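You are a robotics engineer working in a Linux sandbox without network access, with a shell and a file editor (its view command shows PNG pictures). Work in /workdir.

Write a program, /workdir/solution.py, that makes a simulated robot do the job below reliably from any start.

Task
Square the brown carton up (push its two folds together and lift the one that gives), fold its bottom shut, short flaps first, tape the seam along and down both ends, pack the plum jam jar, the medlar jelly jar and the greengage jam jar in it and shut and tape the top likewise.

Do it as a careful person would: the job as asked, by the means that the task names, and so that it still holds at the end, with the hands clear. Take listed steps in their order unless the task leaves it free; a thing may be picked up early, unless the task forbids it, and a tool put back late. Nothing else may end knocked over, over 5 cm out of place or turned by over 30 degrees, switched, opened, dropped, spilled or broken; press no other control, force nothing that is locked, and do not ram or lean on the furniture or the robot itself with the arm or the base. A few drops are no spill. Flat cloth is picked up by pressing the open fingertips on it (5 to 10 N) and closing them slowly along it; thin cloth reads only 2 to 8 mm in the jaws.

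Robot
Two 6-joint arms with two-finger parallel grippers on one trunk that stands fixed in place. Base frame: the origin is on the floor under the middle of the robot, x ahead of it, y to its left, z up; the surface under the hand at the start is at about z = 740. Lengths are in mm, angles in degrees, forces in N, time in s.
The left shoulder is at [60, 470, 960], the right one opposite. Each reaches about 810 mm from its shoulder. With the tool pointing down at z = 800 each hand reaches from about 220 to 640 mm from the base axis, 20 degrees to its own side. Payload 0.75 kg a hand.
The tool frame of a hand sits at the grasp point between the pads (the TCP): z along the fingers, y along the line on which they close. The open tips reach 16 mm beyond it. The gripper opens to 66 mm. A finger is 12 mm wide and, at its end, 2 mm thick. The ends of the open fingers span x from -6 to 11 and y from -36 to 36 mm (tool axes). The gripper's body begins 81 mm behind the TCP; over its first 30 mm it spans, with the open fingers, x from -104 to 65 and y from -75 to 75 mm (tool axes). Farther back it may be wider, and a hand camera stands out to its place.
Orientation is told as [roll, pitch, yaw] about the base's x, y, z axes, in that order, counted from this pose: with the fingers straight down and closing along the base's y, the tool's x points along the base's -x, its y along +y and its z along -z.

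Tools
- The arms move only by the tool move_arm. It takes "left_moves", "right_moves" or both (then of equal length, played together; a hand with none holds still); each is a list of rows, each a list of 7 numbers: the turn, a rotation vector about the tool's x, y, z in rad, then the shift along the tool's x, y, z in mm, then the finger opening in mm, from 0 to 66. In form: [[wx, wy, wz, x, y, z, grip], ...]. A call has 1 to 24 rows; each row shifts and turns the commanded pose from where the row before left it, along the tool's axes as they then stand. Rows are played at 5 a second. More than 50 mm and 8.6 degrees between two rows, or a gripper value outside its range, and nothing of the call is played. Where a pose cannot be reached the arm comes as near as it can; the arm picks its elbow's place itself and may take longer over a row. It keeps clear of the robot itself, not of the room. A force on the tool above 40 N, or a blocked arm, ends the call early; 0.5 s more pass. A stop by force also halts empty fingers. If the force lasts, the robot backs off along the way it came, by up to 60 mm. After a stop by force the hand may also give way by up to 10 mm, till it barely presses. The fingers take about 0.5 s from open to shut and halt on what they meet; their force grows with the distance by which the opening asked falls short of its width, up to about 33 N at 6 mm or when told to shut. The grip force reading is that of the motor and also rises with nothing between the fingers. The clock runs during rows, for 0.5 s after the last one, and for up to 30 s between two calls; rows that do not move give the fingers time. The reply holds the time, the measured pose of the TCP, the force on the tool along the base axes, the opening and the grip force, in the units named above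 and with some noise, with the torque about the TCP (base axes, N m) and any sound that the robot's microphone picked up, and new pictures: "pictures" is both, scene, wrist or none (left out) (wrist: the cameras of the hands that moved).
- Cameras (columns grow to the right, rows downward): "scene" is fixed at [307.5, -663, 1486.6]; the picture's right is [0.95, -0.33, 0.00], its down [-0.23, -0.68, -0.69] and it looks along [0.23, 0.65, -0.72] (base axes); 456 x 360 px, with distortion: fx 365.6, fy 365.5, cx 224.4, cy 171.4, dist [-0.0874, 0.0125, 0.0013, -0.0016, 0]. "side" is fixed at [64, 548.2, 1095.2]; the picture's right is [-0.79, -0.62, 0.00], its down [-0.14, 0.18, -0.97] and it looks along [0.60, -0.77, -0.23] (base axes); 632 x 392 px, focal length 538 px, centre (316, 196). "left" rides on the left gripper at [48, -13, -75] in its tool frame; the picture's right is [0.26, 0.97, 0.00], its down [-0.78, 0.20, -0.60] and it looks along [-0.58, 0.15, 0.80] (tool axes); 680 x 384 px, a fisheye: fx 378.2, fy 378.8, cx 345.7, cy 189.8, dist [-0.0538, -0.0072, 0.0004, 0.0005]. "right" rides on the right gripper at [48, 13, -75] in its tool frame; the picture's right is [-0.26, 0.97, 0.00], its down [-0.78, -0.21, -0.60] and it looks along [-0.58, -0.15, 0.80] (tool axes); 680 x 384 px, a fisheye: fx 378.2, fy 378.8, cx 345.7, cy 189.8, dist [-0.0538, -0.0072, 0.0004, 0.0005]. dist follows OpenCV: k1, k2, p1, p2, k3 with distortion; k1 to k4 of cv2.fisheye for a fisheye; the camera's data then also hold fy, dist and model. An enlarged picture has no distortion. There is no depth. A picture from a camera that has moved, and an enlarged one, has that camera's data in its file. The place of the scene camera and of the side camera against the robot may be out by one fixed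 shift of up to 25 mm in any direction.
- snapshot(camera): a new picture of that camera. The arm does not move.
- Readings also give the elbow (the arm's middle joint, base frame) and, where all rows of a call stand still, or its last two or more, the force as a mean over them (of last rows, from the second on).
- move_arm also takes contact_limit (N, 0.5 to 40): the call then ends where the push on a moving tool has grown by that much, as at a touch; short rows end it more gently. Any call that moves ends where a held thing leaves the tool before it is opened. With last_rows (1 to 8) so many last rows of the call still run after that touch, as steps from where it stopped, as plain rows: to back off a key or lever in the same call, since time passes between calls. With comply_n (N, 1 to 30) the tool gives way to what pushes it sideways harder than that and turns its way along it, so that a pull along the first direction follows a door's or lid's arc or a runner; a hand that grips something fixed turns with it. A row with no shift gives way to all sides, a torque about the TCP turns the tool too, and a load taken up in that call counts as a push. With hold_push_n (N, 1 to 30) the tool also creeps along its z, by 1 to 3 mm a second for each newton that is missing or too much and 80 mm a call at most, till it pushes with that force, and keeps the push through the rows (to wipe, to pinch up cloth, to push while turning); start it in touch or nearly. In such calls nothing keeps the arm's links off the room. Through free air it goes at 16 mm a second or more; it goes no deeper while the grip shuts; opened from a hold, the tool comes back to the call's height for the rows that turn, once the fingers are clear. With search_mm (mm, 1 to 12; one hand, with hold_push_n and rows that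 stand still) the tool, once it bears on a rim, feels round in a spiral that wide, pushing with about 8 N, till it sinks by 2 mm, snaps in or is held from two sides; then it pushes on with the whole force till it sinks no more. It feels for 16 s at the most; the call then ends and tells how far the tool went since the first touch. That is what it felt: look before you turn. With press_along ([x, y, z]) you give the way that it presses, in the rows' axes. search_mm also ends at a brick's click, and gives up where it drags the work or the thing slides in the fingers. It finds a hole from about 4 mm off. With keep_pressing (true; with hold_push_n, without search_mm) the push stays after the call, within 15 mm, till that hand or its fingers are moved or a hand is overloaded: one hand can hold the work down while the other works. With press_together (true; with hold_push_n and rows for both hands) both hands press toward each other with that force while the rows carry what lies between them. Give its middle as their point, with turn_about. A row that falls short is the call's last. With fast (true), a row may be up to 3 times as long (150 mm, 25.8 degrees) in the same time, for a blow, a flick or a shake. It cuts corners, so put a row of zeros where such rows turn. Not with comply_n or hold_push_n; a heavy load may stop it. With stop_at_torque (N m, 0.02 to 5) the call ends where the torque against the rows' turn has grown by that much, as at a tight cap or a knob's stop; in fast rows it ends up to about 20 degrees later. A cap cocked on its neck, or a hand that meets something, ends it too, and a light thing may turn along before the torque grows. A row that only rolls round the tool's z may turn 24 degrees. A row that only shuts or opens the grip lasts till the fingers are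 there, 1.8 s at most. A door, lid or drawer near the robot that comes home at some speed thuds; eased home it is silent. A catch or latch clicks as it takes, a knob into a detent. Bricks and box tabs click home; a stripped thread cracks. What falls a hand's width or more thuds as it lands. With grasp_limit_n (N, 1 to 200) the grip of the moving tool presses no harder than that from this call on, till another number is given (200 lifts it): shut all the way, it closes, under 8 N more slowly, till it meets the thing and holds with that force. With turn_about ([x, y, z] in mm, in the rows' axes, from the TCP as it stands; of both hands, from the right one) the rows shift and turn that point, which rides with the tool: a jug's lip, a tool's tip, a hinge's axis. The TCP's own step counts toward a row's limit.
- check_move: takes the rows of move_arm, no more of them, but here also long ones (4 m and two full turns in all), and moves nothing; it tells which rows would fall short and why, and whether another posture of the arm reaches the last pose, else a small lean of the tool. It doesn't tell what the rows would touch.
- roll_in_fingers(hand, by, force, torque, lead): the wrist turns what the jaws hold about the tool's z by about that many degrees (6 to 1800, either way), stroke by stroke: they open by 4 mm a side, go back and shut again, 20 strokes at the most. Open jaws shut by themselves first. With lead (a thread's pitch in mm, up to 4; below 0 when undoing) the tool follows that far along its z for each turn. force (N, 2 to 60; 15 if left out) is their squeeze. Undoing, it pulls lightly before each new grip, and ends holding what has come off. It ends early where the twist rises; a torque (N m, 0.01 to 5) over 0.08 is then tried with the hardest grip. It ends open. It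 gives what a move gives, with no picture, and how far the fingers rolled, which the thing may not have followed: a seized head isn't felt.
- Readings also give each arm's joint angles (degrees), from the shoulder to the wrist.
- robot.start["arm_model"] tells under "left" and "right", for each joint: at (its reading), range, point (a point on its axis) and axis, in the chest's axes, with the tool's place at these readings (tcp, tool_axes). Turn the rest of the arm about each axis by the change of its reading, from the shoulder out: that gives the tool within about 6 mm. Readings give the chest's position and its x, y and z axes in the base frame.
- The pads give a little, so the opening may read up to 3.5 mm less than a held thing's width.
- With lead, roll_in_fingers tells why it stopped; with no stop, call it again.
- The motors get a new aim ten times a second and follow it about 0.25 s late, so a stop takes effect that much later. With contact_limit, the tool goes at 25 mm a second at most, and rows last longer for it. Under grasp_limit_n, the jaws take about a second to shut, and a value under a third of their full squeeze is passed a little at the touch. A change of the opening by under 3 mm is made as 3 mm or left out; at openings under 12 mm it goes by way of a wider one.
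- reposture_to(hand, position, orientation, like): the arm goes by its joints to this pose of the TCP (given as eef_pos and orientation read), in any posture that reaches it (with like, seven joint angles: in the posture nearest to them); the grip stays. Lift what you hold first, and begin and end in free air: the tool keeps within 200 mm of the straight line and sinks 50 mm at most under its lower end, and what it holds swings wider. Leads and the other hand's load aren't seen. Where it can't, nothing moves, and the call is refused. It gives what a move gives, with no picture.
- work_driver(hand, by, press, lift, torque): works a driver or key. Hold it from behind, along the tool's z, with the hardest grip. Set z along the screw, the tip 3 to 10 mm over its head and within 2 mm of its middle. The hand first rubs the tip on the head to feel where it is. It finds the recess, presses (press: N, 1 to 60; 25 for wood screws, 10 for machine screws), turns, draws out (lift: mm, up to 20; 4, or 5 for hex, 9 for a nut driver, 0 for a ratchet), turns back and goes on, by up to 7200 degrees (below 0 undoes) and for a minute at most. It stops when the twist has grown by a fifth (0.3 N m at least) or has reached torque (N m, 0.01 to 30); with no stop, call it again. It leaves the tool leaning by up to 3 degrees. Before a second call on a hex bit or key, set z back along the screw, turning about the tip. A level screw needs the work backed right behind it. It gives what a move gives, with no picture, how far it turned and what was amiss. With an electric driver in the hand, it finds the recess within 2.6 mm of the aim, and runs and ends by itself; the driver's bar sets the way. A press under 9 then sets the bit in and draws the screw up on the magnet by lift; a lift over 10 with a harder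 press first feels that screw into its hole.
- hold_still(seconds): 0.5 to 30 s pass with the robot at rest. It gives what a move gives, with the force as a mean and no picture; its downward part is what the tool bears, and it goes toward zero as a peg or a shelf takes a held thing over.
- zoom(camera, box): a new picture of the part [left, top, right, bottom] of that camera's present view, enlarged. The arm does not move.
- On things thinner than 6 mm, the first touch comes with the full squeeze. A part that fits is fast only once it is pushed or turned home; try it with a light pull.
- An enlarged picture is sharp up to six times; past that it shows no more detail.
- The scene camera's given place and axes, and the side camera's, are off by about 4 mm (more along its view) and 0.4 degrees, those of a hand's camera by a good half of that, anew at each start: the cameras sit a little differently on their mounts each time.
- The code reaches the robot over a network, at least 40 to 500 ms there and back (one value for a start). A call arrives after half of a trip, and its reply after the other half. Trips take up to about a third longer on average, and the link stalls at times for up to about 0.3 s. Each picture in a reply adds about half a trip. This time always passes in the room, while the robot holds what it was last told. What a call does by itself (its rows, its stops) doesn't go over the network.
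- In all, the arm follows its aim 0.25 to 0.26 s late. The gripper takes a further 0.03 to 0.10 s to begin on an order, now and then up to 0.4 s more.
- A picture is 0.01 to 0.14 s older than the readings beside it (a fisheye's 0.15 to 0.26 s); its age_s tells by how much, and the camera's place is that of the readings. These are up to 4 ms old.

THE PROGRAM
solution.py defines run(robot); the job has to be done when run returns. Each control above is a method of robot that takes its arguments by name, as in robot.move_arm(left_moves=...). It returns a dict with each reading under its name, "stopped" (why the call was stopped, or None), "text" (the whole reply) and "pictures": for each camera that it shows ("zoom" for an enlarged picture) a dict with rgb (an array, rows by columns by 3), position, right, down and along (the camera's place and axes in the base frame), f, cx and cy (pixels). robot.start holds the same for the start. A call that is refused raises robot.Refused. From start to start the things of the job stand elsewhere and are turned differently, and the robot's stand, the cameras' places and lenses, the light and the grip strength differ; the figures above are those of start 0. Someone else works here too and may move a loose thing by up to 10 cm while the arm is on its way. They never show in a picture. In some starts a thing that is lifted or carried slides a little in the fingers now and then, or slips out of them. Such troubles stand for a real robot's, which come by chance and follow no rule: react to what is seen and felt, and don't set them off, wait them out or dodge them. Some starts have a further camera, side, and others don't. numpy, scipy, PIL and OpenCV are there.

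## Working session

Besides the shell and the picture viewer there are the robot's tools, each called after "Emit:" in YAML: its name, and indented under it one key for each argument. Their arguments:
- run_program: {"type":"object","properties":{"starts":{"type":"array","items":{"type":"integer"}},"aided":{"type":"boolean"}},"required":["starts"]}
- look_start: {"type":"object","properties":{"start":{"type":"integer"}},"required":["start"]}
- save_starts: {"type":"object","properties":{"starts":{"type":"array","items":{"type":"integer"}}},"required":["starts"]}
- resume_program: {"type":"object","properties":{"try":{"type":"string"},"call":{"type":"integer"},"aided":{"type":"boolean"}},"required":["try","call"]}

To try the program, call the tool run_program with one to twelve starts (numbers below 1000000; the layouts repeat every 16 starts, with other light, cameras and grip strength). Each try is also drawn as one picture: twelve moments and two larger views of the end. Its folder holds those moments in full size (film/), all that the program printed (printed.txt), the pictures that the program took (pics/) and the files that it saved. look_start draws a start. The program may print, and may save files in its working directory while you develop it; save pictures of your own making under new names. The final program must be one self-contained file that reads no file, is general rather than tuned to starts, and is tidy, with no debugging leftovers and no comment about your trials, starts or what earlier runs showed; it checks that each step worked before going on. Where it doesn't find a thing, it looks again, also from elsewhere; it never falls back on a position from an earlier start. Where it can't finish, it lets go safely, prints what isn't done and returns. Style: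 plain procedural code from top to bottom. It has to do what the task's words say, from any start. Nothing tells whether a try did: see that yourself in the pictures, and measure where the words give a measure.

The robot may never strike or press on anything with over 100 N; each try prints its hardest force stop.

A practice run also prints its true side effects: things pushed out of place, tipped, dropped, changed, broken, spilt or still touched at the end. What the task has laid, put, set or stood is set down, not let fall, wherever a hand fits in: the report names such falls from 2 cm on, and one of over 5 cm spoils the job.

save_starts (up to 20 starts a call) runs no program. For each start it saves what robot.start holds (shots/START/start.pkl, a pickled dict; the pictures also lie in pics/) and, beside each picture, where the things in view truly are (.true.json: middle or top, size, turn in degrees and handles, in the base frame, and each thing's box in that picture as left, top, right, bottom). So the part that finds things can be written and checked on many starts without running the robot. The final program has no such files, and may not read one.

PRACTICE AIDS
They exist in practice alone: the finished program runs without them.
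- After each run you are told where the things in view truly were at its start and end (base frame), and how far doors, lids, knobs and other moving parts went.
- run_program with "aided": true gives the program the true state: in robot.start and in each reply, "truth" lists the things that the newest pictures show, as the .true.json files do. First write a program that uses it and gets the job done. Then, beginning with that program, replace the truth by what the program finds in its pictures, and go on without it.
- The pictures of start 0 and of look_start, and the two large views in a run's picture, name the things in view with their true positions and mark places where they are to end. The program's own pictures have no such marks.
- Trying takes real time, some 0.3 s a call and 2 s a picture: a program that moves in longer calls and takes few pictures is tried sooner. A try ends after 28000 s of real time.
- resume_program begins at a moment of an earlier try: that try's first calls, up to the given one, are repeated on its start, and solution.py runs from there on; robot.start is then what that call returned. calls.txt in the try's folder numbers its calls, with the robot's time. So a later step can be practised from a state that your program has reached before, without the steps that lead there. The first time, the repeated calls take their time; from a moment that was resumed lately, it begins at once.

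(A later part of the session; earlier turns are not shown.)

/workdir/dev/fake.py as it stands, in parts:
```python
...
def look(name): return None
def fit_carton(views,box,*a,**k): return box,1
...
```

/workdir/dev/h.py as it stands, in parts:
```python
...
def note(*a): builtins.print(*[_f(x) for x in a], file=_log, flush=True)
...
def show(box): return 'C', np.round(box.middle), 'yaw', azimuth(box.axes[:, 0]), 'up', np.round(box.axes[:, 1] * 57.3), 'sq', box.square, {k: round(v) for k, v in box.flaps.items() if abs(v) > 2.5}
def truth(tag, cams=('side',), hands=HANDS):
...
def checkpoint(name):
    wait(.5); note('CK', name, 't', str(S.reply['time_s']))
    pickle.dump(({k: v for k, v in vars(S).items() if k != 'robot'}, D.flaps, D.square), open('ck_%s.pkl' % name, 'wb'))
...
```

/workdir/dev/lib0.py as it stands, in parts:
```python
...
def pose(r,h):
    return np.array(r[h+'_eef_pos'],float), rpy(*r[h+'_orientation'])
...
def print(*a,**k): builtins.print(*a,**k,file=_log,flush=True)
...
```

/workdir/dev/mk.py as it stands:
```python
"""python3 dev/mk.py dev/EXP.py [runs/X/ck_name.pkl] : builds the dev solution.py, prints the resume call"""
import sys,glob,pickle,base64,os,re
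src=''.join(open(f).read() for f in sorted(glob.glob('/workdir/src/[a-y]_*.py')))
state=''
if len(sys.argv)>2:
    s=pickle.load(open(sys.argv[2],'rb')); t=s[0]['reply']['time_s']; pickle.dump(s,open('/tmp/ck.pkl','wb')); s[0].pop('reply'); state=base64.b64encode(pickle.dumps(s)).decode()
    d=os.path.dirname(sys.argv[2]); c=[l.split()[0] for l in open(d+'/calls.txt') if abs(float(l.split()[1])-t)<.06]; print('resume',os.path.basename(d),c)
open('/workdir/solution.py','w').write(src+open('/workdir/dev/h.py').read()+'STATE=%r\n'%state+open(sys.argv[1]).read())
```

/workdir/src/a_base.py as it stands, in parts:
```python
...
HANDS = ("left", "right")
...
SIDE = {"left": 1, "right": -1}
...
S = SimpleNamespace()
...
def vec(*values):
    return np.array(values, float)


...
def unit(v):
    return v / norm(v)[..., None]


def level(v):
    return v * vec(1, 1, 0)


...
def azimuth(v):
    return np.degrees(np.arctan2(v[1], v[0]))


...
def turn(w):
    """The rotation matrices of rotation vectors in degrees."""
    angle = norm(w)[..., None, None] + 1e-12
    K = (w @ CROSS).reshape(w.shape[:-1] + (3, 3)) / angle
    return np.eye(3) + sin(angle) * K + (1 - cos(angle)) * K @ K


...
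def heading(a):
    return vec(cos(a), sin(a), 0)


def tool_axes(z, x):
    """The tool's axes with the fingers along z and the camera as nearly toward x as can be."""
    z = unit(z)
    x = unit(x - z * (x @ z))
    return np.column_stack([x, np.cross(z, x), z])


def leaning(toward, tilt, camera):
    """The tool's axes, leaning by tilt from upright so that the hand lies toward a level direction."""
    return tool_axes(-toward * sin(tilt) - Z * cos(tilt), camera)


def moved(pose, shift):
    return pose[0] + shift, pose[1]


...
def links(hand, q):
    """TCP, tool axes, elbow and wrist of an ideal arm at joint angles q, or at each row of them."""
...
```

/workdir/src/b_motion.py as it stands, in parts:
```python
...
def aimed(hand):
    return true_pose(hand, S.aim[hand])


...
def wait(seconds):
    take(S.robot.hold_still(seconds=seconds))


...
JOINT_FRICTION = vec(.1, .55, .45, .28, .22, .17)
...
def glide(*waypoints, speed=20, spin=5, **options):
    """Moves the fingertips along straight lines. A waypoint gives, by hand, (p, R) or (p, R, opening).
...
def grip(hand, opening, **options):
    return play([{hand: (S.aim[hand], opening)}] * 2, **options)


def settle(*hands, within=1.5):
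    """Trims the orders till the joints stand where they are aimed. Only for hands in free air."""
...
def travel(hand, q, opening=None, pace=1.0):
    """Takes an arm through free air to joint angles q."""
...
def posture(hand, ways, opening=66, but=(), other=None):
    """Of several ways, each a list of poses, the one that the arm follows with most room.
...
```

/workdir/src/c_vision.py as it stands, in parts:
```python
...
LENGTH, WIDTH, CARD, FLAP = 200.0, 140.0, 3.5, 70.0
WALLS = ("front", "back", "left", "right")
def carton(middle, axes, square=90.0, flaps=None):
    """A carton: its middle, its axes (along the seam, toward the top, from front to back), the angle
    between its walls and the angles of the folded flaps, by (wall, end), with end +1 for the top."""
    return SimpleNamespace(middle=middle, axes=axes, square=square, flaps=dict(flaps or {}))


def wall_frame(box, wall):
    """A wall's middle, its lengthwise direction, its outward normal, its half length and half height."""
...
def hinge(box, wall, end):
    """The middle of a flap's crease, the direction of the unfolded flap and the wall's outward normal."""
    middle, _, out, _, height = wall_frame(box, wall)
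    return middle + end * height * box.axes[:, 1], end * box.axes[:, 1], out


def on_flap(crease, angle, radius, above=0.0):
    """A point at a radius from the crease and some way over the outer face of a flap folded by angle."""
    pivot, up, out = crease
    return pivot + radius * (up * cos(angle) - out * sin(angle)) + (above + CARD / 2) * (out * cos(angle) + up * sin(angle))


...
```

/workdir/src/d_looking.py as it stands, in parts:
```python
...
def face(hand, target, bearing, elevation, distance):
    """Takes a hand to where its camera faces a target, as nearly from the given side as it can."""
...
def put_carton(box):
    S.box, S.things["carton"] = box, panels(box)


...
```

```bash
cd /workdir; cat dev/fake.py dev/off.py dev/last.sh dev/mont.py; cat /tmp/t11.py; cat /tmp/t14.py; cat dev/x1.py dev/x3.py
```

```text
"""dry run of the dev solution.py from the checkpoint last built in: kinematics only"""
import sys,os,pickle
src=open('/workdir/solution.py').read(); os.makedirs('/tmp/fk',exist_ok=True); os.chdir('/tmp/fk')
exec(compile(src,'solution.py','exec')); D.fake=True
r0=pickle.load(open(sys.argv[1] if len(sys.argv)>1 else '/tmp/ck.pkl','rb')); r0=r0[0]['reply'] if 'reply' in r0[0] else r0[1]
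class Fake:
    Refused=KeyboardInterrupt
    def __init__(s): s.n=0; s.first=True; s.start=r0
    def reply(s):
        r=dict(r0,text='',stopped=None,pictures={})
        for h in HANDS:
            p,R=links(h,S.aim[h])[:2]; r[h+'_eef_pos']=p; r[h+'_orientation']=Rotation.from_matrix(R@TOOL_DOWN).as_euler('xyz',degrees=True); r[h+'_joint angles']=np.insert(S.aim[h],2,0); r[h+'_gripper_width']=S.opening[h]
        return r
    def move_arm(s,**k): return s.reply()
    snapshot=zoom=hold_still=move_arm
    def reposture_to(s,hand,like,**k): S.aim[hand]=np.delete(like,2); return s.reply()
_play=play
def play(track,**o):
    w={}
    for st in track:
        q={h:st[h] if h in st else (S.aim[h],S.opening[h]) for h in HANDS}; B={h:arm_balls(h,*q[h]) for h in HANDS}; g={'arms':ball_gap(*B.values())-6}
        for h in st:
            b=B[h][18:40]; g[h[0]+' fixed']=block_gap(b,FIXED)-6
            for n,bl in S.things.items(): g[h[0]+' '+n]=block_gap(b,bl)-2
        for k,v in g.items(): w[k]=min(w.get(k,0),round(float(v)))
    w={k:v for k,v in w.items() if v<0}
    if w:
        f=sys._getframe(1)
        while f.f_code.co_name in('glide','shift','grip','settle','travel'): f=f.f_back
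        note('HIT',w,src.split('\n')[f.f_lineno-1].strip()[:60])
    return _play(track,**o)
def look(name): return None
def fit_carton(views,box,*a,**k): return box,1
if 'fake_hooks' in globals(): fake_hooks()
run(Fake()); print(open('log.txt').read())
# offline helpers: exec after the sources
import pickle,glob,time,os,sys
from PIL import Image
for f in('a_base','b_motion','c_vision'): exec(compile(open('/workdir/src/%s.py'%f).read(),f,'exec'))
np.set_printoptions(precision=1,suppress=True,linewidth=200)
S.errors={h:np.zeros((3,6)) for h in HANDS}; S.load={h:np.zeros((0,4)) for h in HANDS}; S.things={}
def note(*a): pass
def loadview(f,name=None):
    p,r,T=pickle.load(open(f,'rb')); name=name or [k for k in('left','right','scene','side') if k in os.path.basename(f)][0]
    v=make_view(name,p,r); v.T=T; return v
def draw(view,blocks,img=None,col=(0,255,0)):
    if img is None: img=(view.rgb*(.6+.4*view.clear[...,None])+(1-view.clear[...,None])*[0,0,90]).astype(np.uint8)
    i,l,o,rim=outline(view.position,blocks,5)
    for (u,v),s in zip(project(view,block_points(blocks,i,l)),rim): cv2.circle(img,(int(round(u)),int(round(v))),1,col if s else (col[0],col[1],255),-1)
    return img
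def save(img,n): Image.fromarray(img).save('/workdir/v/%s.png'%n)
cd /workdir/runs/$(ls /workdir/runs | sort -n | tail -1)
import sys,glob
from PIL import Image, ImageDraw
# usage: mont.py cols scale files...
cols=int(sys.argv[1]); sc=float(sys.argv[2]); fs=sys.argv[3:]
ims=[Image.open(f).convert('RGB') for f in fs]
ims=[i.resize((int(i.width*sc),int(i.height*sc)),Image.LANCZOS) for i in ims]
w=max(i.width for i in ims); h=max(i.height for i in ims)
M=Image.new('RGB',(w*cols,h*((len(ims)+cols-1)//cols)))
for k,i in enumerate(ims):
    d=ImageDraw.Draw(i); t=fs[k].split('/')[-1][:-4]; d.rectangle([0,0,6*len(t)+4,12],fill='black'); d.text((2,0),t,fill='yellow'); M.paste(i,((k%cols)*w,(k//cols)*h))
M.save('/workdir/v/a.png')
exec(open('/workdir/dev/off.py').read())
exec(open('/workdir/dev/xg.py').read())
S.gunR=tool_axes(-Z*cos(36)+X*sin(36),-X).T; GRIP=vec(-176,32,-19)
def G2(h,q,load):
    tcp,R,e,w=links(h,q); rad=unit(level(w-SHOULDER[h])); f=lambda p:(p-SHOULDER[h])@rad/1000
    return 9.81*(.79*.68*f(e)+.32*f(e+(w-e)/3)+.41*f(e+(w-e)*.8)+.115*f(w)+.85*f(w+R[:,2]*100)+.48*f(load))
def ev(h,ps):
    best=None
    for fl in(1,-1):
        q,m=map(np.array,zip(*[joints_for(h,p,fl) for p in ps])); m=m.min() if np.abs(np.diff(q,axis=0)).max(initial=0)<100 else -99
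        if best is None or m>best[0]: best=(m,q)
    return best
LOAD=np.c_[(GUN_BALLS[:,:3]-GRIP)@S.gunR.T,GUN_BALLS[:,3]]
for zc in(859,790):
 for x0 in(350,425):
  for ya in(-15,-30,-45):
   for y0 in(-40,0):
    a=heading(ya); S.box=b=carton(vec(x0,y0,zc),np.column_stack([a,Z,np.cross(a,Z)])); o=heading(ya+90); top=b.middle+Z*47
    path=[(135,-45,90),(115,12,90),(20,12,85),(-60,12,65),(-115,12,45),(-115,-45,40),(-115,-45,70)]
    m,q=ev('right',[at(*p) for p in path]); G=[G2('right',k,at(*p)[0]+at(*p)[1]@((vec(-115,50,0)-GRIP)@S.gunR.T)) for k,p in zip(q,path)]
    S.load['right']=LOAD; B=arm_balls('right',q,22); S.load['right']=LOAD[:0]
    mA,qA=max((ev('left',[(top-a*55+Z*z,leaning(-a,35,s*a)) for z in(0,60)]) for s in(1,-1)),key=lambda r:r[0])
    mB,qB=ev('left',[(top+a*30+o*48+Z*z,leaning(o,35,-o)) for z in(0,60)])
    mH,qH=ev('left',[(top+o*22+Z*z,leaning(o,15,-o)) for z in(-15,60)])
    ms=[ev(h,[(top+d*r+Z*z,leaning(d,40,-d)) for r,z in((L+25,70),(L-50,-5))])[0] for h,d,L in(('left',-a,100),('right',a,100),('left',o,70),('right',-o,70))]
    print(zc,x0,ya,y0,'gun %.0f G %.1f %.1f fix %.0f'%(m,G[0],max(G[3:]),block_gap(B,[FIXED[0]]+FIXED[2:]).min()),'A %.0f gap %.0f'%(mA,ball_gap(B[:3],arm_balls('left',qA[0],28)).min()),'B %.0f gap %.0f'%(mB,ball_gap(B[3:],arm_balls('left',qB[0],0)).min()),'H %.0f'%mH,'push',np.round(ms))
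exec(open('/tmp/t11.py').read().split('for zc in')[0])
S.gunR=tool_axes(-Z*cos(45)+X*sin(45),X).T; GRIP=vec(-181,32,-23)
LOAD=np.c_[(GUN_BALLS[:,:3]-GRIP)@S.gunR.T,GUN_BALLS[:,3]]
for zc in(859,790):
 for x0 in(340,420):
  for ya in(-15,-25,-35):
   for y0 in(-100,-50):
    a=heading(ya); S.box=b=carton(vec(x0,y0,zc),np.column_stack([a,Z,np.cross(a,Z)])); o=heading(ya+90); top=b.middle+Z*47
    path=[(135,-45,90),(115,12,90),(20,12,85),(-20,12,75),(-60,12,65),(-90,12,55),(-115,12,45),(-115,-45,40),(-115,-45,55),(-115,-45,70)]
    m,q=ev('right',[at(*p) for p in path]); G=[G2('right',k,at(*p)[0]+at(*p)[1]@((vec(-115,50,0)-GRIP)@S.gunR.T)) for k,p in zip(q,path)]
    S.load['right']=LOAD; B=arm_balls('right',q,22); S.load['right']=LOAD[:0]
    mA,qA=max((ev('left',[(top-a*55+Z*z,leaning(-a,35,s*a)) for z in(0,60)]) for s in(1,-1)),key=lambda r:r[0])
    mB,qB=ev('left',[(top+a*30+o*48+Z*z,leaning(Y,40,-Y)) for z in(0,60)])
    mH,qH=ev('right',[(top-o*22+Z*z,leaning(-o,15,o)) for z in(-15,60)])
    ms=[ev(h,[(top+d*r+Z*z,leaning(e,42,-e)) for r,z in((L+25,70),(L-50,-5))])[0] for h,d,L,e in(('left',-a,100,-a),('right',a,100,heading(-85)),('left',o,70,Y),('right',-o,70,-o))]
    print(zc,x0,ya,y0,'gun %.0f q5 %.0f dq %.0f G %.1f %.1f fix %.0f'%(m,abs(q[:,4]).min(),abs(np.diff(q,axis=0)).max(),G[0],max(G[3:]),block_gap(B,[FIXED[0]]+FIXED[2:]).min()),'A %.0f gap %.0f'%(mA,ball_gap(B[:3],arm_balls('left',qA[0],28)).min()),'B %.0f gap %.0f'%(mB,ball_gap(B[3:],arm_balls('left',qB[0],0)).min()),'H %.0f'%mH,'push',np.round(ms))
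def experiment():
    S.errors={'left':np.array([.4,-.4,-.1,-1.8,2.5,2.7,.1,-.8,-1,0,0,0,-.9,4.5,-.1,0,0,-.1]).reshape(3,6),'right':np.array([.8,-.3,0,-3,2.1,-2.6,-.1,.8,-1.3,0,0,.1,1.7,-.5,-1.9,0,.1,0]).reshape(3,6)}
    S.things={'leaflet':[(vec(720,-150,872),np.eye(3),vec(96,215,133))],'gun':[(vec(439,-441,769),turn(Z*10),vec(154,63,29))]}
    b=truth('s',('scene','side')) or carton(vec(380,-20,859),turn(X*-90),90,{('left',-1):79,('right',-1):79})
    note({k:v['centre'] for k,v in D.T.items() if 'carton' not in k or 'leaf' in k})
    put_carton(b)
    for h in HANDS:
        face(h,b.middle+Z*40,SIDE[h]*100,55,330); note(h,S.aim[h],S.joints[h]-S.aim[h],lag(h)); settle(h); note(lag(h))
    V=[look(h) for h in HANDS]; keep('V',(V,b))
    b,sh=fit_carton(V,b,8,{k:5 for k in b.flaps if k[1]<0}); note(sh,*show(b)); put_carton(b)
    checkpoint('yawed')
def experiment():
    b=S.box; b.flaps.update({('front',-1):53,('back',-1):50,('left',-1):89,('right',-1):89}); put_carton(b)
    glide({h:moved(aimed(h),Z*80+Y*SIDE[h]*40) for h in HANDS})
    G=vec(500,-425,770)
    for n,(t,be,el,d) in enumerate([(vec(439,-441,770),180,75,300),(G,180,80,190),(G+X*50,90,35,200),(G+X*50,-90,40,200),(vec(400,-460,770),90,40,220)]):
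        try: face('right',t,be,el,d)
        except Trouble as e: note(e); continue
        v=look('right'); keep('g%d'%n,v); shot('right','g%d'%n)
    note(D.T.get('red tape gun'))
    checkpoint('gunlook')
```

```bash
cd /workdir; cat dev/e11.py; echo ------; cat dev/e10.py; echo -----; cat dev/e8.py; echo ----; cat runs/036_start4/log.txt | cut -c1-260; cat runs/037_start4/log.txt | cut -c1-220; cat runs/040_start4/log.txt | cut -c1-220
```

```text
def run(robot):
    init(robot)
    C,R,al=state('s',('scene','side'))
    H=hinge(C,R,al,'front','bottom'); P=onflap(H,0,56,0); yaw=np.degrees(np.arctan2(np.cross(H[2],A(0,-1,0))[2],-H[2][1])); C1=A(380,-20,C[2])
    def way(f,R1,dz): return (C+(C1-C)*f+Rz(yaw*f)@(P-C)+dz*Z,Rz(yaw*f)@R1)
    Rs=[frame(-Z,s*H[2]) for s in(1,-1)]
    sg,i=best_of('right',[[way(0,r,70)]+[way(f,r,0) for f in(0,.5,1)]+[way(1,r,70)] for r in Rs]); R1=Rs[i]
    repost('right',*way(0,R1,70),sg,36); go('right',*way(0,R1,0),step=15); go('right',g=0); go('right')
    path([{'right':way(f,R1,8)} for f in np.linspace(0,1,16)]); go('right',*way(1,R1,-3),step=4); go('right',g=36); go('right',*way(1,R1,60))
    go('right',S.cmd['right'][0]+A(0,-100,0))
    C,R,al=state('yawed',('scene','side'))
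    H={h:hinge(C,R,al,k,'bottom') for h,k in(('left','back'),('right','front'))}; sn={}
    def P(h,a,t=45,off=0,rad=52,s=None):
        Rt=tilted(H[h][2],t)@Rz(90*(s or sn[h]))
        return tip(h,onflap(H[h],a,rad,off),Rt,0,A(0,0,16))
    for h in H:
        sg,i=best_of(h,[[(P(h,0,off=40,s=s)[0]+100*Z,P(h,0,s=s)[1]),P(h,0,s=s),P(h,95,s=s)] for s in(1,-1)]); sn[h]=(1,-1)[i]
        p=P(h,0,off=40); repost(h,p[0]+100*Z,p[1],sg,0)
    path([{h:P(h,0,off=25) for h in H}]); path([{h:P(h,a,off=-4) for h in H} for a in range(0,41,10)],step=6); state('f40')
    path([{h:P(h,a,off=-4) for h in H} for a in range(50,91,10)],step=6); state('f90')
    path([{h:P(h,100,off=-4) for h in H}],step=6); note(robot.hold_still(seconds=15)); state('held')
    path([{h:P(h,a) for h in H} for a in range(80,19,-20)],step=8)
    path([{h:(S.cmd[h][0]+H[h][2]*130+80*Z,) for h in H}]); C,R,al=state('rel',('scene','side'))
------
def run(robot):
    init(robot)
    p,R=S.cmd['right']; go('right',p-4*Z,g=30); go('right'); go('right',p-R[:,2]*45+20*Z,step=15)
    C,R,al=state('s',('scene','side'))
    H={h:hinge(C,R,al,h,'bottom') for h in('left','right')}; sn={}
    def P(h,a,t=38,off=0,rad=52,s=None):
        Rt=tilted(H[h][2],t)@Rz(90*(s or sn[h]))
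        return tip(h,onflap(H[h],a,rad,off)-Rt[:,0]*8,Rt,0,A(0,0,16))
    for h in H:
        sg,i=best_of(h,[[(P(h,0,off=40,s=s)[0]+100*Z,P(h,0,s=s)[1]),P(h,0,s=s),P(h,135,s=s)] for s in(1,-1)]); sn[h]=(1,-1)[i]
        p=P(h,0,off=40); repost(h,p[0]+100*Z,p[1],sg,0)
    path([{h:P(h,0,off=25) for h in H}]); path([{h:P(h,a,off=-4) for h in H} for a in range(0,91,10)],step=6); state('f90')
    path([{h:P(h,a,30,off=-4,rad=46) for h in H} for a in(100,110,120)],step=5); state('f120')
    path([{h:P(h,a,26,off=-4,rad=44) for h in H} for a in(130,140)],step=5); state('f140')
    note(robot.hold_still(seconds=20)); state('held')
    path([{h:P(h,a,30,rad=44) for h in H} for a in range(120,19,-20)],step=8); state('rel')
    path([{h:(S.cmd[h][0]+H[h][2]*100+80*Z,) for h in H}])
    note(robot.hold_still(seconds=10)); C,R,al=state('wait',('scene','side'))
-----
def run(robot):
    init(robot)
    C,R,al=state('s',('scene','side'))
    eL,eT=unit(R[:,0]*A(1,1,0)),unit(R[:,1]*A(1,1,0))
    go('left',A(300,330,1050)); go('right',S.cmd['right'][0]+120*Z)
    c=robot.start['pictures']['side'] if 'side' in robot.start.get('pictures',{}) else None
    for i,yaw in enumerate((0,90)):
        G=A(330,-170,1010); d=(G-c['position']); a=np.degrees(np.arctan2(d[1],d[0]))
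        zt=unit(-Z+unit(d)*unit(d)[2]); Rg=frame(zt,Rz(a-90+yaw)[:,0])
        m,sg=branch('right',[(G,Rg)]); repost('right',G,Rg,sg,66 if yaw==0 else 10); go('right'); zoom_at('side',G+90*Z,170,'grip%d'%i)
    P=C+101.75*eL-92*eT+5*Z; z=unit(eT*np.cos(np.radians(42))-Z*np.sin(np.radians(42)))
    best=[]; C1=A(370,-20,858)
    def way(a): return C+(C1-C)*a/90*A(1,1,0)+Z*(15+a*.5+35*np.sin(np.radians(2*a))),rot(-eL,a)
    for s in(-1,):
        R1=frame(z,s*eL); ps=[(P-120*z,R1),(P,R1)]+[(way(a)[0]+way(a)[1]@(P-C),way(a)[1]@R1) for a in range(0,91,10)]
        best.append(branch('right',ps)+(s,))
    print(best); m,sg,s=max(best); R1=frame(z,s*eL)
    repost('right',P-120*z+40*Z,R1,sg,30); go('right',P-60*z,step=15); rep('right'); snap('right','r0')
    go('right',P,step=10); go('right',g=0); go('right'); rep('right'); state('grip',('scene',))
    for a0 in(0,30,60):
        path([{'right':(way(a)[0]+way(a)[1]@(P-C),way(a)[1]@R1)} for a in range(a0,a0+31,5)],step=10); state('a%d'%(a0+30),('scene','side'))
    go('right',S.cmd['right'][0]+40*Z,step=10); state('air',('scene','side'))
    go('right',S.cmd['right'][0]-55*Z,step=5); state('down',('scene','side'))
    rep('right')
----
s C (372 -33 859) yaw 3.6 up (-0 -0 -57) sq 87 lb:79 rb:79 L (0 0 0) (1 0 -1) 0 R (0 0 0) (5 4 1) 36
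plum jam jar:(588 198 772) medlar jelly jar:(343 278 772) greengage jam jar:(422 259 772) red tape gun:(439 -441 769)
left (30 12.7 86 63 80 32) (-0.04 0.6 0.62 -0.41 -0.11 -0.06) (0.53 0.89 -9.2)
(-0.2 0.15 1.5)
right (25 14 78 50 99 16.2) (0.06 0.94 0.22 -0.5 -0 -0.2) (1.5 -0.22 -8.6)
(-0.25 0.62 -1.1)
0.83 C (365 -35 860) yaw 4.2 up (0 -0 -57) sq 87 lb:80 rb:79
CK yawed t 261.7
posture left 14.3 0 (54 35 48 9.5 82 146)
in C (372 -33 859) yaw 3.6 up (-0 -0 -57) sq 87 lb:79 rb:79 L (-1 2 4) (1 -1 2) 38
open C (370 -34 859) yaw 3.6 up (-0 -0 -57) sq 87 lb:78 rb:76 L (-1 1 6) (-2 1 10) 54
down C (370 -36 859) yaw 3.5 up (-0 -0 -57) sq 87 lb:86 rb:84 ft:4 L (-0 -3 16) (0 -0 10) 52
posture right 21 0 (29 6 106 49 55 96)
r30 C (374 -31 859) yaw 4.2 up (0 -0 -57) sq 87 fb:16 lb:90 rb:89 L (3 4 6) (-1 5 5) 50 R (13 -13 -0) (-3 -8 1) 0
r60 C (374 -30 859) yaw 4.1 up (0 0 -57) sq 87 fb:43 lb:92 rb:91 L (4 6 4) (-1 3 3) 50 R (15 -10 7) (-1 -8 4) 0
r90 C (374 -30 859) yaw 4.2 up (0 0 -57) sq 87 fb:78 lb:92 rb:91 L (4 5 4) (-0 1 3) 50 R (14 -5 11) (4 0 8) 0
press C (371 -32 859) yaw 3.5 up (-0 -0 -57) sq 87 fb:90 lb:93 rb:91 L (0 3 3) (0 2 3) 50 R (8 -0 11) (4 3 8) 0
leftout C (371 -32 859) yaw 3.5 up (-0 -0 -57) sq 87 fb:90 lb:91 rb:91 L (1 2 -3) (-3 3 -2) 40 R (8 -0 10) (4 2 9) 0
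posture left 37 0 (40 8.7 103 44 42 107)
l30 C (371 -33 859) yaw 3.5 up (-0 0 -57) sq 87 fb:90 bb:23 lb:91 rb:91 L (11 10 3) (-4 10 1) 0 R (8 -2 10) (1 -3 11) 0
l60 C (371 -33 859) yaw 3.5 up (-0 0 -57) sq 87 fb:90 bb:50 lb:91 rb:90 L (11 7 5) (-5 8 4) 0 R (8 -2 9) (1 -3 10) 0
l90 C (371 -34 859) yaw 3.6 up (-0 0 -57) sq 87 fb:90 bb:80 lb:91 rb:90 L (11 4 10) (2 2 7) 0 R (8 -2 10) (2 -2 12) 0
both C (371 -33 859) yaw 3.5 up (-0 0 -57) sq 87 fb:90 bb:86 lb:90 rb:90 L (8 -1 11) (6 -5 4) 0 R (8 -2 10) (4 2 10) 0
CK shut t 335.9
rel C (367 -33 859) yaw 3.3 up (-0 -0 -57) sq 87 fb:53 bb:50 lb:89 rb:89 L (-1 0 -3) (0 -1 -4) 0 R (1 1 -2) (0 -0 -3) 0
rel C (367 -33 859) yaw 3.3 up (-0 -0 -57) sq 87 fb:53 bb:50 lb:89 rb:89 L (-0 -0 2) (1 -1 -2) 0 R (1 1 2) (2 2 -1) 0
posture right 24 0 (-0.18 9 122 3 47 173)
(-0.36 -0.29 -0.75)
grip C (368 -34 859) yaw 3 up (0 -0 -57) sq 87 fb:53 bb:50 lb:89 rb:89 L (-1 -1 7) (0 -0 -1) 0 R (-0 -2 -0) (-0 0 8) 22
   gun c (6.1 -1.1 0.34) h (6.3 -1.6 0.17) rot 0.3 droop 0.1
lift C (368 -34 859) yaw 3 up (0 -0 -57) sq 87 fb:53 bb:50 lb:89 rb:89 L (-1 -1 7) (1 -0 -0) 0 R (-4 -1 -5) (-1 0 -7) 22
   gun c (10 -2 -6.7) h (11.3 -1 9.5) rot -0.48 droop -9.8
lift C (368 -34 859) yaw 3 up (0 -0 -57) sq 87 fb:53 bb:50 lb:89 rb:89 L (-1 -1 8) (1 -1 1) 0 R (-3 -1 -4) (0 0 -6) 22
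   gun c (11.6 -1.7 -24) h (25 -0.59 25) rot 0.86 droop -31
lift C (368 -34 859) yaw 3 up (0 -0 -57) sq 87 fb:53 bb:50 lb:89 rb:89 L (-1 -1 8) (2 -1 1) 0 R (-4 -0 -6) (1 0 -7) 22
   gun c (9.4 -1 -34) h (38 -1.6 34) rot 4.8 droop -46
lift C (368 -34 859) yaw 3 up (0 -0 -57) sq 87 fb:53 bb:50 lb:89 rb:89 L (-1 -1 8) (-0 -1 -0) 0 R (-2 -0 -5) (2 0 -7) 22
   gun c (8.7 0.46 -35) h (38 -0.54 33) rot 5.4 droop -46
tilt C (368 -34 859) yaw 3 up (0 -0 -57) sq 87 fb:53 bb:50 lb:89 rb:89 L (-1 -1 9) (1 -1 -0) 0 R (-4 0 -6) (6 1 -3) 22
   gun c (8.6 -1.5 -38) h (37 -0.98 29) rot 3.9 droop -45
tilt C (368 -34 859) yaw 2.9 up (0 -0 -57) sq 87 fb:53 bb:50 lb:89 rb:89 L (-1 -1 9) (0 -2 -1) 0 R (-3 1 -6) (5 -0 -3) 22
   gun c (7.4 -1.3 -40) h (36 -0.31 27) rot 3.5 droop -45
pry C (368 -34 859) yaw 3 up (0 -0 -57) sq 87 fb:53 bb:50 lb:89 rb:89 L (-1 -1 9) (-0 0 -1) 0 R (-1 1 -5) (-1 2 -3) 22
   gun c (7 -2.5 -40) h (35 -0.75 27) rot 2.8 droop -45
```

```bash
cd /workdir; cat > dev/x6.py <<'EOF'
def up_end(): return 1 if S.box.axes[2,1]>0 else -1
def seam():
    a=unit(level(S.box.axes[:,0])); return a*np.sign(a@heading(-20))
def wall_toward(d): return max(WALLS,key=lambda w:wall_frame(S.box,w)[2]@d)
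def crease(d): return hinge(S.box,wall_toward(d),up_end())
def set_flap(d,a): S.box.flaps[wall_toward(d),up_end()]=a; put_carton(S.box)
def survey(doubt,fl):
    b=S.box
    for h in HANDS: face(h,b.middle+Z*40,SIDE[h]*100,55,330)
    V=[look(h) for h in HANDS]
    b,sh=fit_carton(V,b,doubt,{(w,up_end()):fl for w in WALLS}); note(sh,*show(b)); put_carton(b)
def experiment():
    b=S.box; a=seam(); o=np.cross(Z,a); H=crease(-o); P=on_flap(H,0,48,-CARD/2); C1=vec(355,-90,b.middle[2]); yaw=-22-azimuth(a)
    def way(f,R,dz): W=turn(Z*yaw*f); return b.middle+(C1-b.middle)*f+W@(P-b.middle)+Z*dz,W@R
    Rs=[tool_axes(-Z,s*a) for s in(1,-1)]
    i,q=posture('right',[[way(0,R,60),way(0,R,0),way(1,R,0),way(1,R,60)] for R in Rs],30,but=['carton']); R=Rs[i]
    travel('right',q,30); settle('right'); glide({'right':way(0,R,0)},speed=10); grip('right',0)
    glide({'right':way(0,R,5)},*[{'right':way(f,R,5)} for f in np.linspace(0,1,6)],{'right':way(1,R,0)},speed=10,spin=3); truth('moved',hands=['right']); grip('right',30); glide({'right':way(1,R,60)})
    put_carton(carton(C1,turn(Z*yaw)@b.axes,b.square,b.flaps)); truth('placed')
    survey(8,5); checkpoint('placed')
    b=S.box; a=seam(); o=np.cross(Z,a); P=b.middle+Z*44.5-o*22; RH=leaning(-o,15,o)
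    i,q=posture('right',[[(P+Z*z,RH) for z in(95,0)]],40)
    travel('right',q,38); glide({'right':(P+Z*30,RH)}); settle('right'); glide({'right':(P+Z*3,RH)},speed=8)
    grip('right',66); glide({'right':(P-Z*12,RH)},speed=4); truth('down')
    def push(h,d,lean,deep):
        H=crease(d); R=leaning(lean,42,-lean); pose=lambda an,ab,r=52:(on_flap(H,an,r,ab),R)
        i,q=posture(h,[[moved(pose(0,35),Z*20),pose(0,0),pose(90,0)]],0,but=['carton'])
        travel(h,q,0); glide({h:pose(0,15)}); settle(h)
        glide(*[{h:pose(an,2)} for an in range(10,91,10)],speed=6); glide({h:pose(90,-deep,45)},speed=4); truth('pushed'); set_flap(d,90)
    push('left',o,Y,6)
    grip('right',38); glide({'right':(P+Z*85,RH)}); push('right',-o,-o,3); wait(15)
    glide({h:moved(aimed(h),Z*70+o*SIDE[h]*20) for h in HANDS}); set_flap(o,52); set_flap(-o,52); set_flap(a,89); set_flap(-a,89); truth('rel')
    survey(6,6); checkpoint('shut')
EOF
python3 dev/mk.py dev/x6.py runs/036_start4/ck_yawed.pkl; python3 dev/fake.py | cut -c1-200
```

```text
resume 036_start4 ['141']
posture right 38 1 (49 25 61 3 93 48)
1 C (355 -90 860) yaw -22 up (0 -0 -57) sq 87 lb:80 rb:79
CK placed t 261.7
posture right 10.4 0 (48 9.3 88 8.2 66 162)
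posture left 28 0 (42 23 82 41 49 112)
HIT l carton:-12 glide(*[{h:pose(an,2)} for an in range(10,91,10)],speed=6); 
HIT l carton:-21 glide(*[{h:pose(an,2)} for an in range(10,91,10)],speed=6); 
posture right 37 0 (36 -16.5 131 42 32 125)
HIT r carton:-4 glide(*[{h:pose(an,2)} for an in range(10,91,10)],speed=6); 
HIT r carton:-3 glide(*[{h:pose(an,2)} for an in range(10,91,10)],speed=6); 
1 C (355 -90 860) yaw -22 up (0 -0 -57) sq 87 fb:52 bb:52 lb:89 rb:89
CK shut t 261.7
```

Emit:
resume_program:
  try: "036_start4"
  call: 141
  aided: true

```text
start 4: the program ran to its end; ended at 365 s after 50 calls; force stops 0; side effects: none; picture: runs/041_start4/film.png
truly, at the start (base frame, mm): brown carton middle [395.0, 4.0, 742.0], turned -79.0 degrees; plum jam jar middle [576.0, 185.0, 772.0], turned -12.0 degrees; brown carton inside top [353.0, -4.0, 813.0], turned -79.0 degrees; medlar jelly jar middle [343.0, 278.0, 772.0], turned -140.0 degrees; greengage jam jar middle [433.0, 246.0, 772.0], turned 154.0 degrees; brown carton left bottom flap middle [310.0, 18.0, 748.0], turned to 0.0 degrees (shut 90.0, open 0.0); brown carton front bottom flap middle [312.0, -12.0, 742.0], turned to 0.0 degrees (shut 90.0, open 0.0); brown carton left wall middle [389.0, 33.0, 748.0], turned to 2.0 degrees (shut 90.0, open 0.0); brown carton back bottom flap middle [339.0, -149.0, 751.0], turned to 0.0 degrees (shut 90.0, open 0.0); brown carton back wall middle [421.0, -134.0, 751.0], turned to 178.0 degrees (shut 90.0, open 0.0); brown carton left top flap middle [467.0, 49.0, 748.0], turned to 0.0 degrees (shut 90.0, open 0.0); brown carton front top flap middle [477.0, 20.0, 742.0], turned to 0.0 degrees (shut 90.0, open 0.0); brown carton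 right bottom flap middle [348.0, -178.0, 744.0], turned to -0.0 degrees (shut 90.0, open 0.0); brown carton right wall middle [427.0, -163.0, 744.0], turned to 2.0 degrees (shut 90.0, open 0.0); brown carton back top flap middle [503.0, -118.0, 751.0], turned to 0.0 degrees (shut 90.0, open 0.0); brown carton right top flap middle [505.0, -148.0, 744.0], turned to -0.0 degrees (shut 90.0, open 0.0)
truly, at the end (base frame, mm): brown carton middle [314.0, -198.0, 859.0], turned -22.0 degrees; plum jam jar middle [588.0, 198.0, 772.0], turned -12.0 degrees; brown carton inside top [341.0, -131.0, 901.0], turned -22.0 degrees; medlar jelly jar middle [343.0, 278.0, 772.0], turned -140.0 degrees; greengage jam jar middle [422.0, 259.0, 772.0], turned 161.0 degrees; brown carton front bottom flap middle [314.0, -197.0, 943.0], turned to 1.0 degrees (shut 90.0, open 0.0); brown carton back bottom flap middle [367.0, -69.0, 943.0], turned to 7.4 degrees (shut 90.0, open 0.0); brown carton right bottom flap middle [403.0, -156.0, 910.0], turned to 78.8 degrees (shut 90.0, open 0.0); brown carton left bottom flap middle [279.0, -107.0, 910.0], turned to 79.5 degrees (shut 90.0, open 0.0); brown carton right wall middle [436.0, -169.0, 859.0], turned to 89.3 degrees (shut 90.0, open 0.0); brown carton back wall middle [369.0, -65.0, 859.0], turned to 90.7 degrees (shut 90.0, open 0.0); brown carton left wall middle [247.0, -93.0, 859.0], turned to 89.3 degrees (shut 90.0, open 0.0); brown carton front top flap middle [314.0, -197.0, 775.0], turned to 0.8 degrees (shut 90.0, open 0.0); brown carton right top flap middle [436.0, -169.0, 779.0], turned to -0.0 degrees (shut 90.0, open 0.0); brown carton back top flap middle [369.0, -66.0, 775.0], turned to 1.3 degrees (shut 90.0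, open 0.0); brown carton left top flap middle [247.0, -93.0, 779.0], turned to 0.0 degrees (shut 90.0, open 0.0)
truly, parts that move: brown carton left bottom flap turns from 90 (shut) to 0 (open) degrees: 0 at the start, 0 to 94.3 on the way, 79.5 at the end; brown carton front bottom flap turns from 90 (shut) to 0 (open) degrees: 0 at the start, -0.1 to 11.7 on the way, 1 at the end; brown carton left wall turns from 90 (shut) to 0 (open) degrees: 2 at the start, 2 to 89.4 on the way, 89.3 at the end; brown carton back bottom flap turns from 90 (shut) to 0 (open) degrees: 0 at the start, -1.3 to 19.3 on the way, 7.4 at the end; brown carton back wall turns from 90 (shut) to 0 (open) degrees: 178 at the start, 90.6 to 178 on the way, 90.7 at the end; brown carton left top flap turns from 90 (shut) to 0 (open) degrees: 0 at the start, 0 to 0 on the way, 0 at the end; brown carton front top flap turns from 90 (shut) to 0 (open) degrees: 0 at the start, -0.8 to 4.4 on the way, 0.8 at the end; brown carton right bottom flap turns from 90 (shut) to 0 (open) degrees: -0 at the start, -0 to 94.4 on the way, 78.8 at the end
```

```bash
cd /workdir; . dev/last.sh; pwd; cut -c1-220 log.txt; ls
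```

```text
/workdir/runs/041_start4
posture right 38 1 (49 25 61 3 93 48)
moved C (359 -86 859) yaw -22 up (0 0 -57) sq 87 lb:79 rb:79 R (-0 1 -2) (3 4 5) 2
placed C (359 -86 859) yaw -22 up (-0 0 -57) sq 87 lb:79 rb:79 L (-1 1 3) (2 -1 0) 66 R (0 2 -4) (0 2 -3) 31
0.68 C (354 -88 860) yaw -21 up (0 -0 -57) sq 87 lb:80 rb:79
CK placed t 288.9
posture right 10.6 0 (48 9.6 88 8.3 67 162)
down C (363 -86 859) yaw -21 up (0 -0 -57) sq 87 lb:89 rb:88 L (3 -1 -1) (-0 0 1) 66 R (2 2 5) (0 1 7) 46
posture left 28 0 (42 22 83 41 48 111)
pushed C (362 -95 859) yaw -23 up (0 0 -57) sq 87 bb:9 lb:94 rb:94 ft:4 L (46 29 3) (6 8 4) 0 R (0 -7 -4) (-6 -8 4) 46
posture right 37 0 (36 -16.2 131 42 32 124)
pushed C (341 -133 859) yaw -22 up (-0 0 -57) sq 89 fb:11 bb:7 lb:80 rb:79 L (2 2 -2) (1 0 1) 0 R (2 3 9) (3 1 20) 0
rel C (341 -131 859) yaw -22 up (0 0 -57) sq 89 bb:7 lb:80 rb:79 L (-1 1 -7) (1 -0 -3) 0 R (-3 -3 -17) (0 2 -3) 0
0.13 C (357 -79 860) yaw -21 up (1 0 -57) sq 88 fb:50 bb:43 lb:89 rb:89
CK shut t 364.7
01_moved.png
02_placed.png
03_down.png
04_pushed.png
05_pushed.png
06_rel.png
calls.txt
ck_placed.pkl
ck_shut.pkl
film
film.png
log.txt
pics
printed.txt
servo.pkl
solution.py
```

```bash
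cd /workdir; . dev/last.sh; python3 ../../dev/mont.py 2 0.9 03_down.png 04_pushed.png 05_pushed.png 06_rel.png; cat calls.txt | tail -32 | cut -c1-150
```

```text
160 293.3 s move_arm
161 297.6 s move_arm
162 299.1 s move_arm
163 300.7 s move_arm
164 306.7 s move_arm
165 308.2 s move_arm
166 308.4 s snapshot
167 312.2 s move_arm
168 313.4 s move_arm
169 318.1 s move_arm
170 319.5 s move_arm
171 319.7 s snapshot
172 321.3 s move_arm
173 323.1 s move_arm
174 326.0 s move_arm
175 327.1 s move_arm
176 328.3 s move_arm
177 329.4 s move_arm
178 330.6 s move_arm
179 335.3 s move_arm
180 336.7 s move_arm
181 336.9 s snapshot
182 352.8 s hold_still
183 354.4 s move_arm
184 354.6 s snapshot
185 358.4 s move_arm
186 360.2 s move_arm
187 361.4 s hold_still
188 361.6 s snapshot
189 362.9 s hold_still
190 363.1 s snapshot
191 364.7 s hold_still
```

View /workdir/v/a.png

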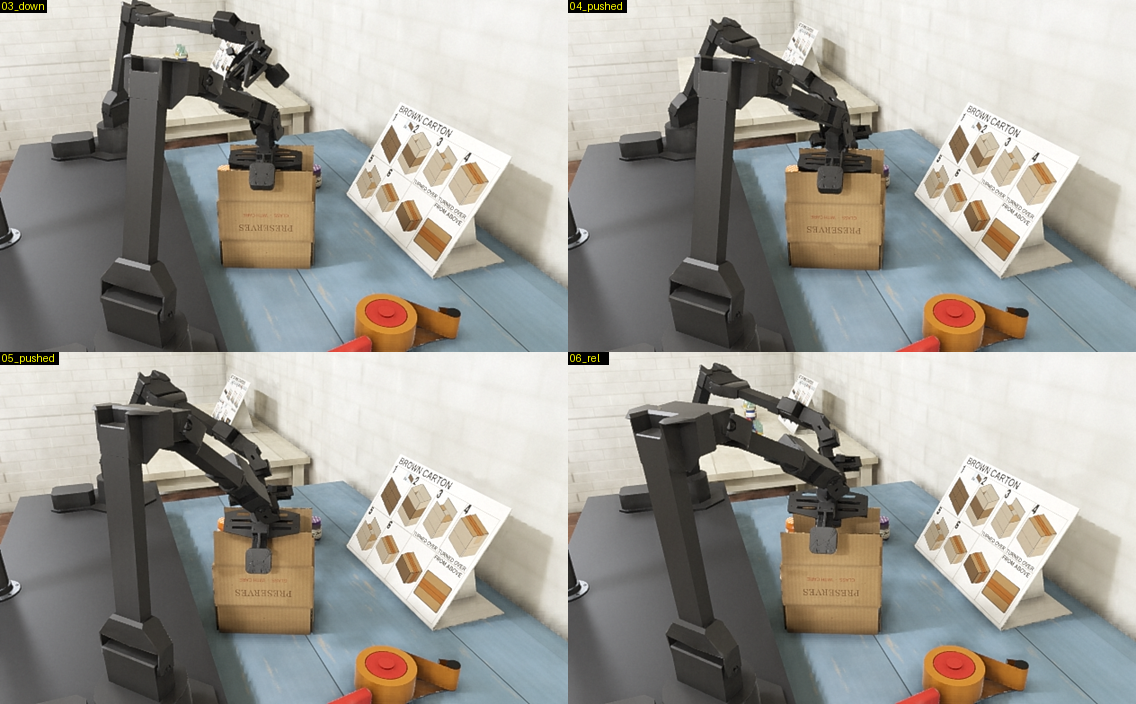

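```bash
cd /workdir; cat > /tmp/k1.py <<'EOF'
exec(open('/workdir/dev/off.py').read())
rows=[]
for f in sorted(glob.glob('/workdir/runs/0[34]*/servo.pkl')):
    if '039' in f or '040' in f: continue
    rows+=pickle.load(open(f,'rb'))
T=[];E=[]
for who,h,aim,lead,trim,q,F in rows:
    J=np.stack([(links(h,q+e*.01)[0]-links(h,q)[0])/np.radians(.01)/1000 for e in np.eye(6)])
    T.append(J@np.array(F)); E.append(aim+lead*JOINT_FRICTION+trim-q)
T=np.array(T);E=np.array(E); print(len(T))
for j in range(6):
    k=-(T[:,j]@E[:,j])/(E[:,j]@E[:,j]); print(j,'K %.2f Nm/deg'%k,'resid %.2f'%np.std(T[:,j]+k*E[:,j]),'range',E[:,j].min().round(1),E[:,j].max().round(1))
    i=np.argsort(-abs(E[:,j]))[:8]; print('   ',[(round(E[k,j],1),round(-T[k,j],2)) for k in i])
EOF
python3 /tmp/k1.py
```

```text
Traceback (most recent call last):
  File "/tmp/k1.py", line 7, in <module>
    for who,h,aim,lead,trim,q,F in rows:
        ^^^^^^^^^^^^^^^^^^^^^^^
ValueError: not enough values to unpack (expected 7, got 6)
```

```bash
cd /workdir; sed -i "s/    rows+=pickle.load(open(f,'rb'))/    rows+=[r for r in pickle.load(open(f,'rb')) if len(r)==7]/; s/print('   ',\[(round(E\[k,j\],1),round(-T\[k,j\],2)) for k in i\])/print('   ',' '.join('%.1f:%.2f'%(E[k,j],-T[k,j]) for k in i))/" /tmp/k1.py; python3 /tmp/k1.py
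```

```text
68
0 K 1.16 Nm/deg resid 0.46 range -0.4 5.4
    5.4:7.17 4.8:5.96 2.1:2.32 2.0:1.45 1.7:1.48 1.6:1.55 1.4:0.40 1.3:1.81
1 K 1.54 Nm/deg resid 1.92 range -2.0 1.9
    -2.0:-1.60 -2.0:-1.26 -1.9:0.43 1.9:8.58 -1.9:-0.23 1.8:8.61 -1.8:-1.19 -1.8:-1.96
2 K 3.02 Nm/deg resid 1.31 range -1.3 1.9
    1.9:8.19 1.8:8.58 1.4:8.26 -1.3:-0.95 1.2:6.85 -1.2:-1.10 -1.2:-1.45 -1.2:-1.45
3 K 0.56 Nm/deg resid 0.30 range -1.1 1.1
    1.1:0.64 -1.1:-1.23 -1.0:-1.21 -0.9:-0.97 0.9:-0.17 0.8:0.71 0.8:0.78 0.7:-0.21
4 K 0.07 Nm/deg resid 0.81 range -0.7 0.7
    -0.7:-1.54 0.7:-0.22 -0.6:0.82 0.6:-0.91 0.5:0.01 -0.5:-1.25 -0.5:-1.18 0.5:-0.23
5 K -0.00 Nm/deg resid 0.00 range -0.8 2.4
    2.4:-0.00 2.0:-0.00 1.5:-0.00 1.3:-0.00 1.1:-0.00 -0.8:-0.00 -0.8:-0.00 0.7:-0.00
```

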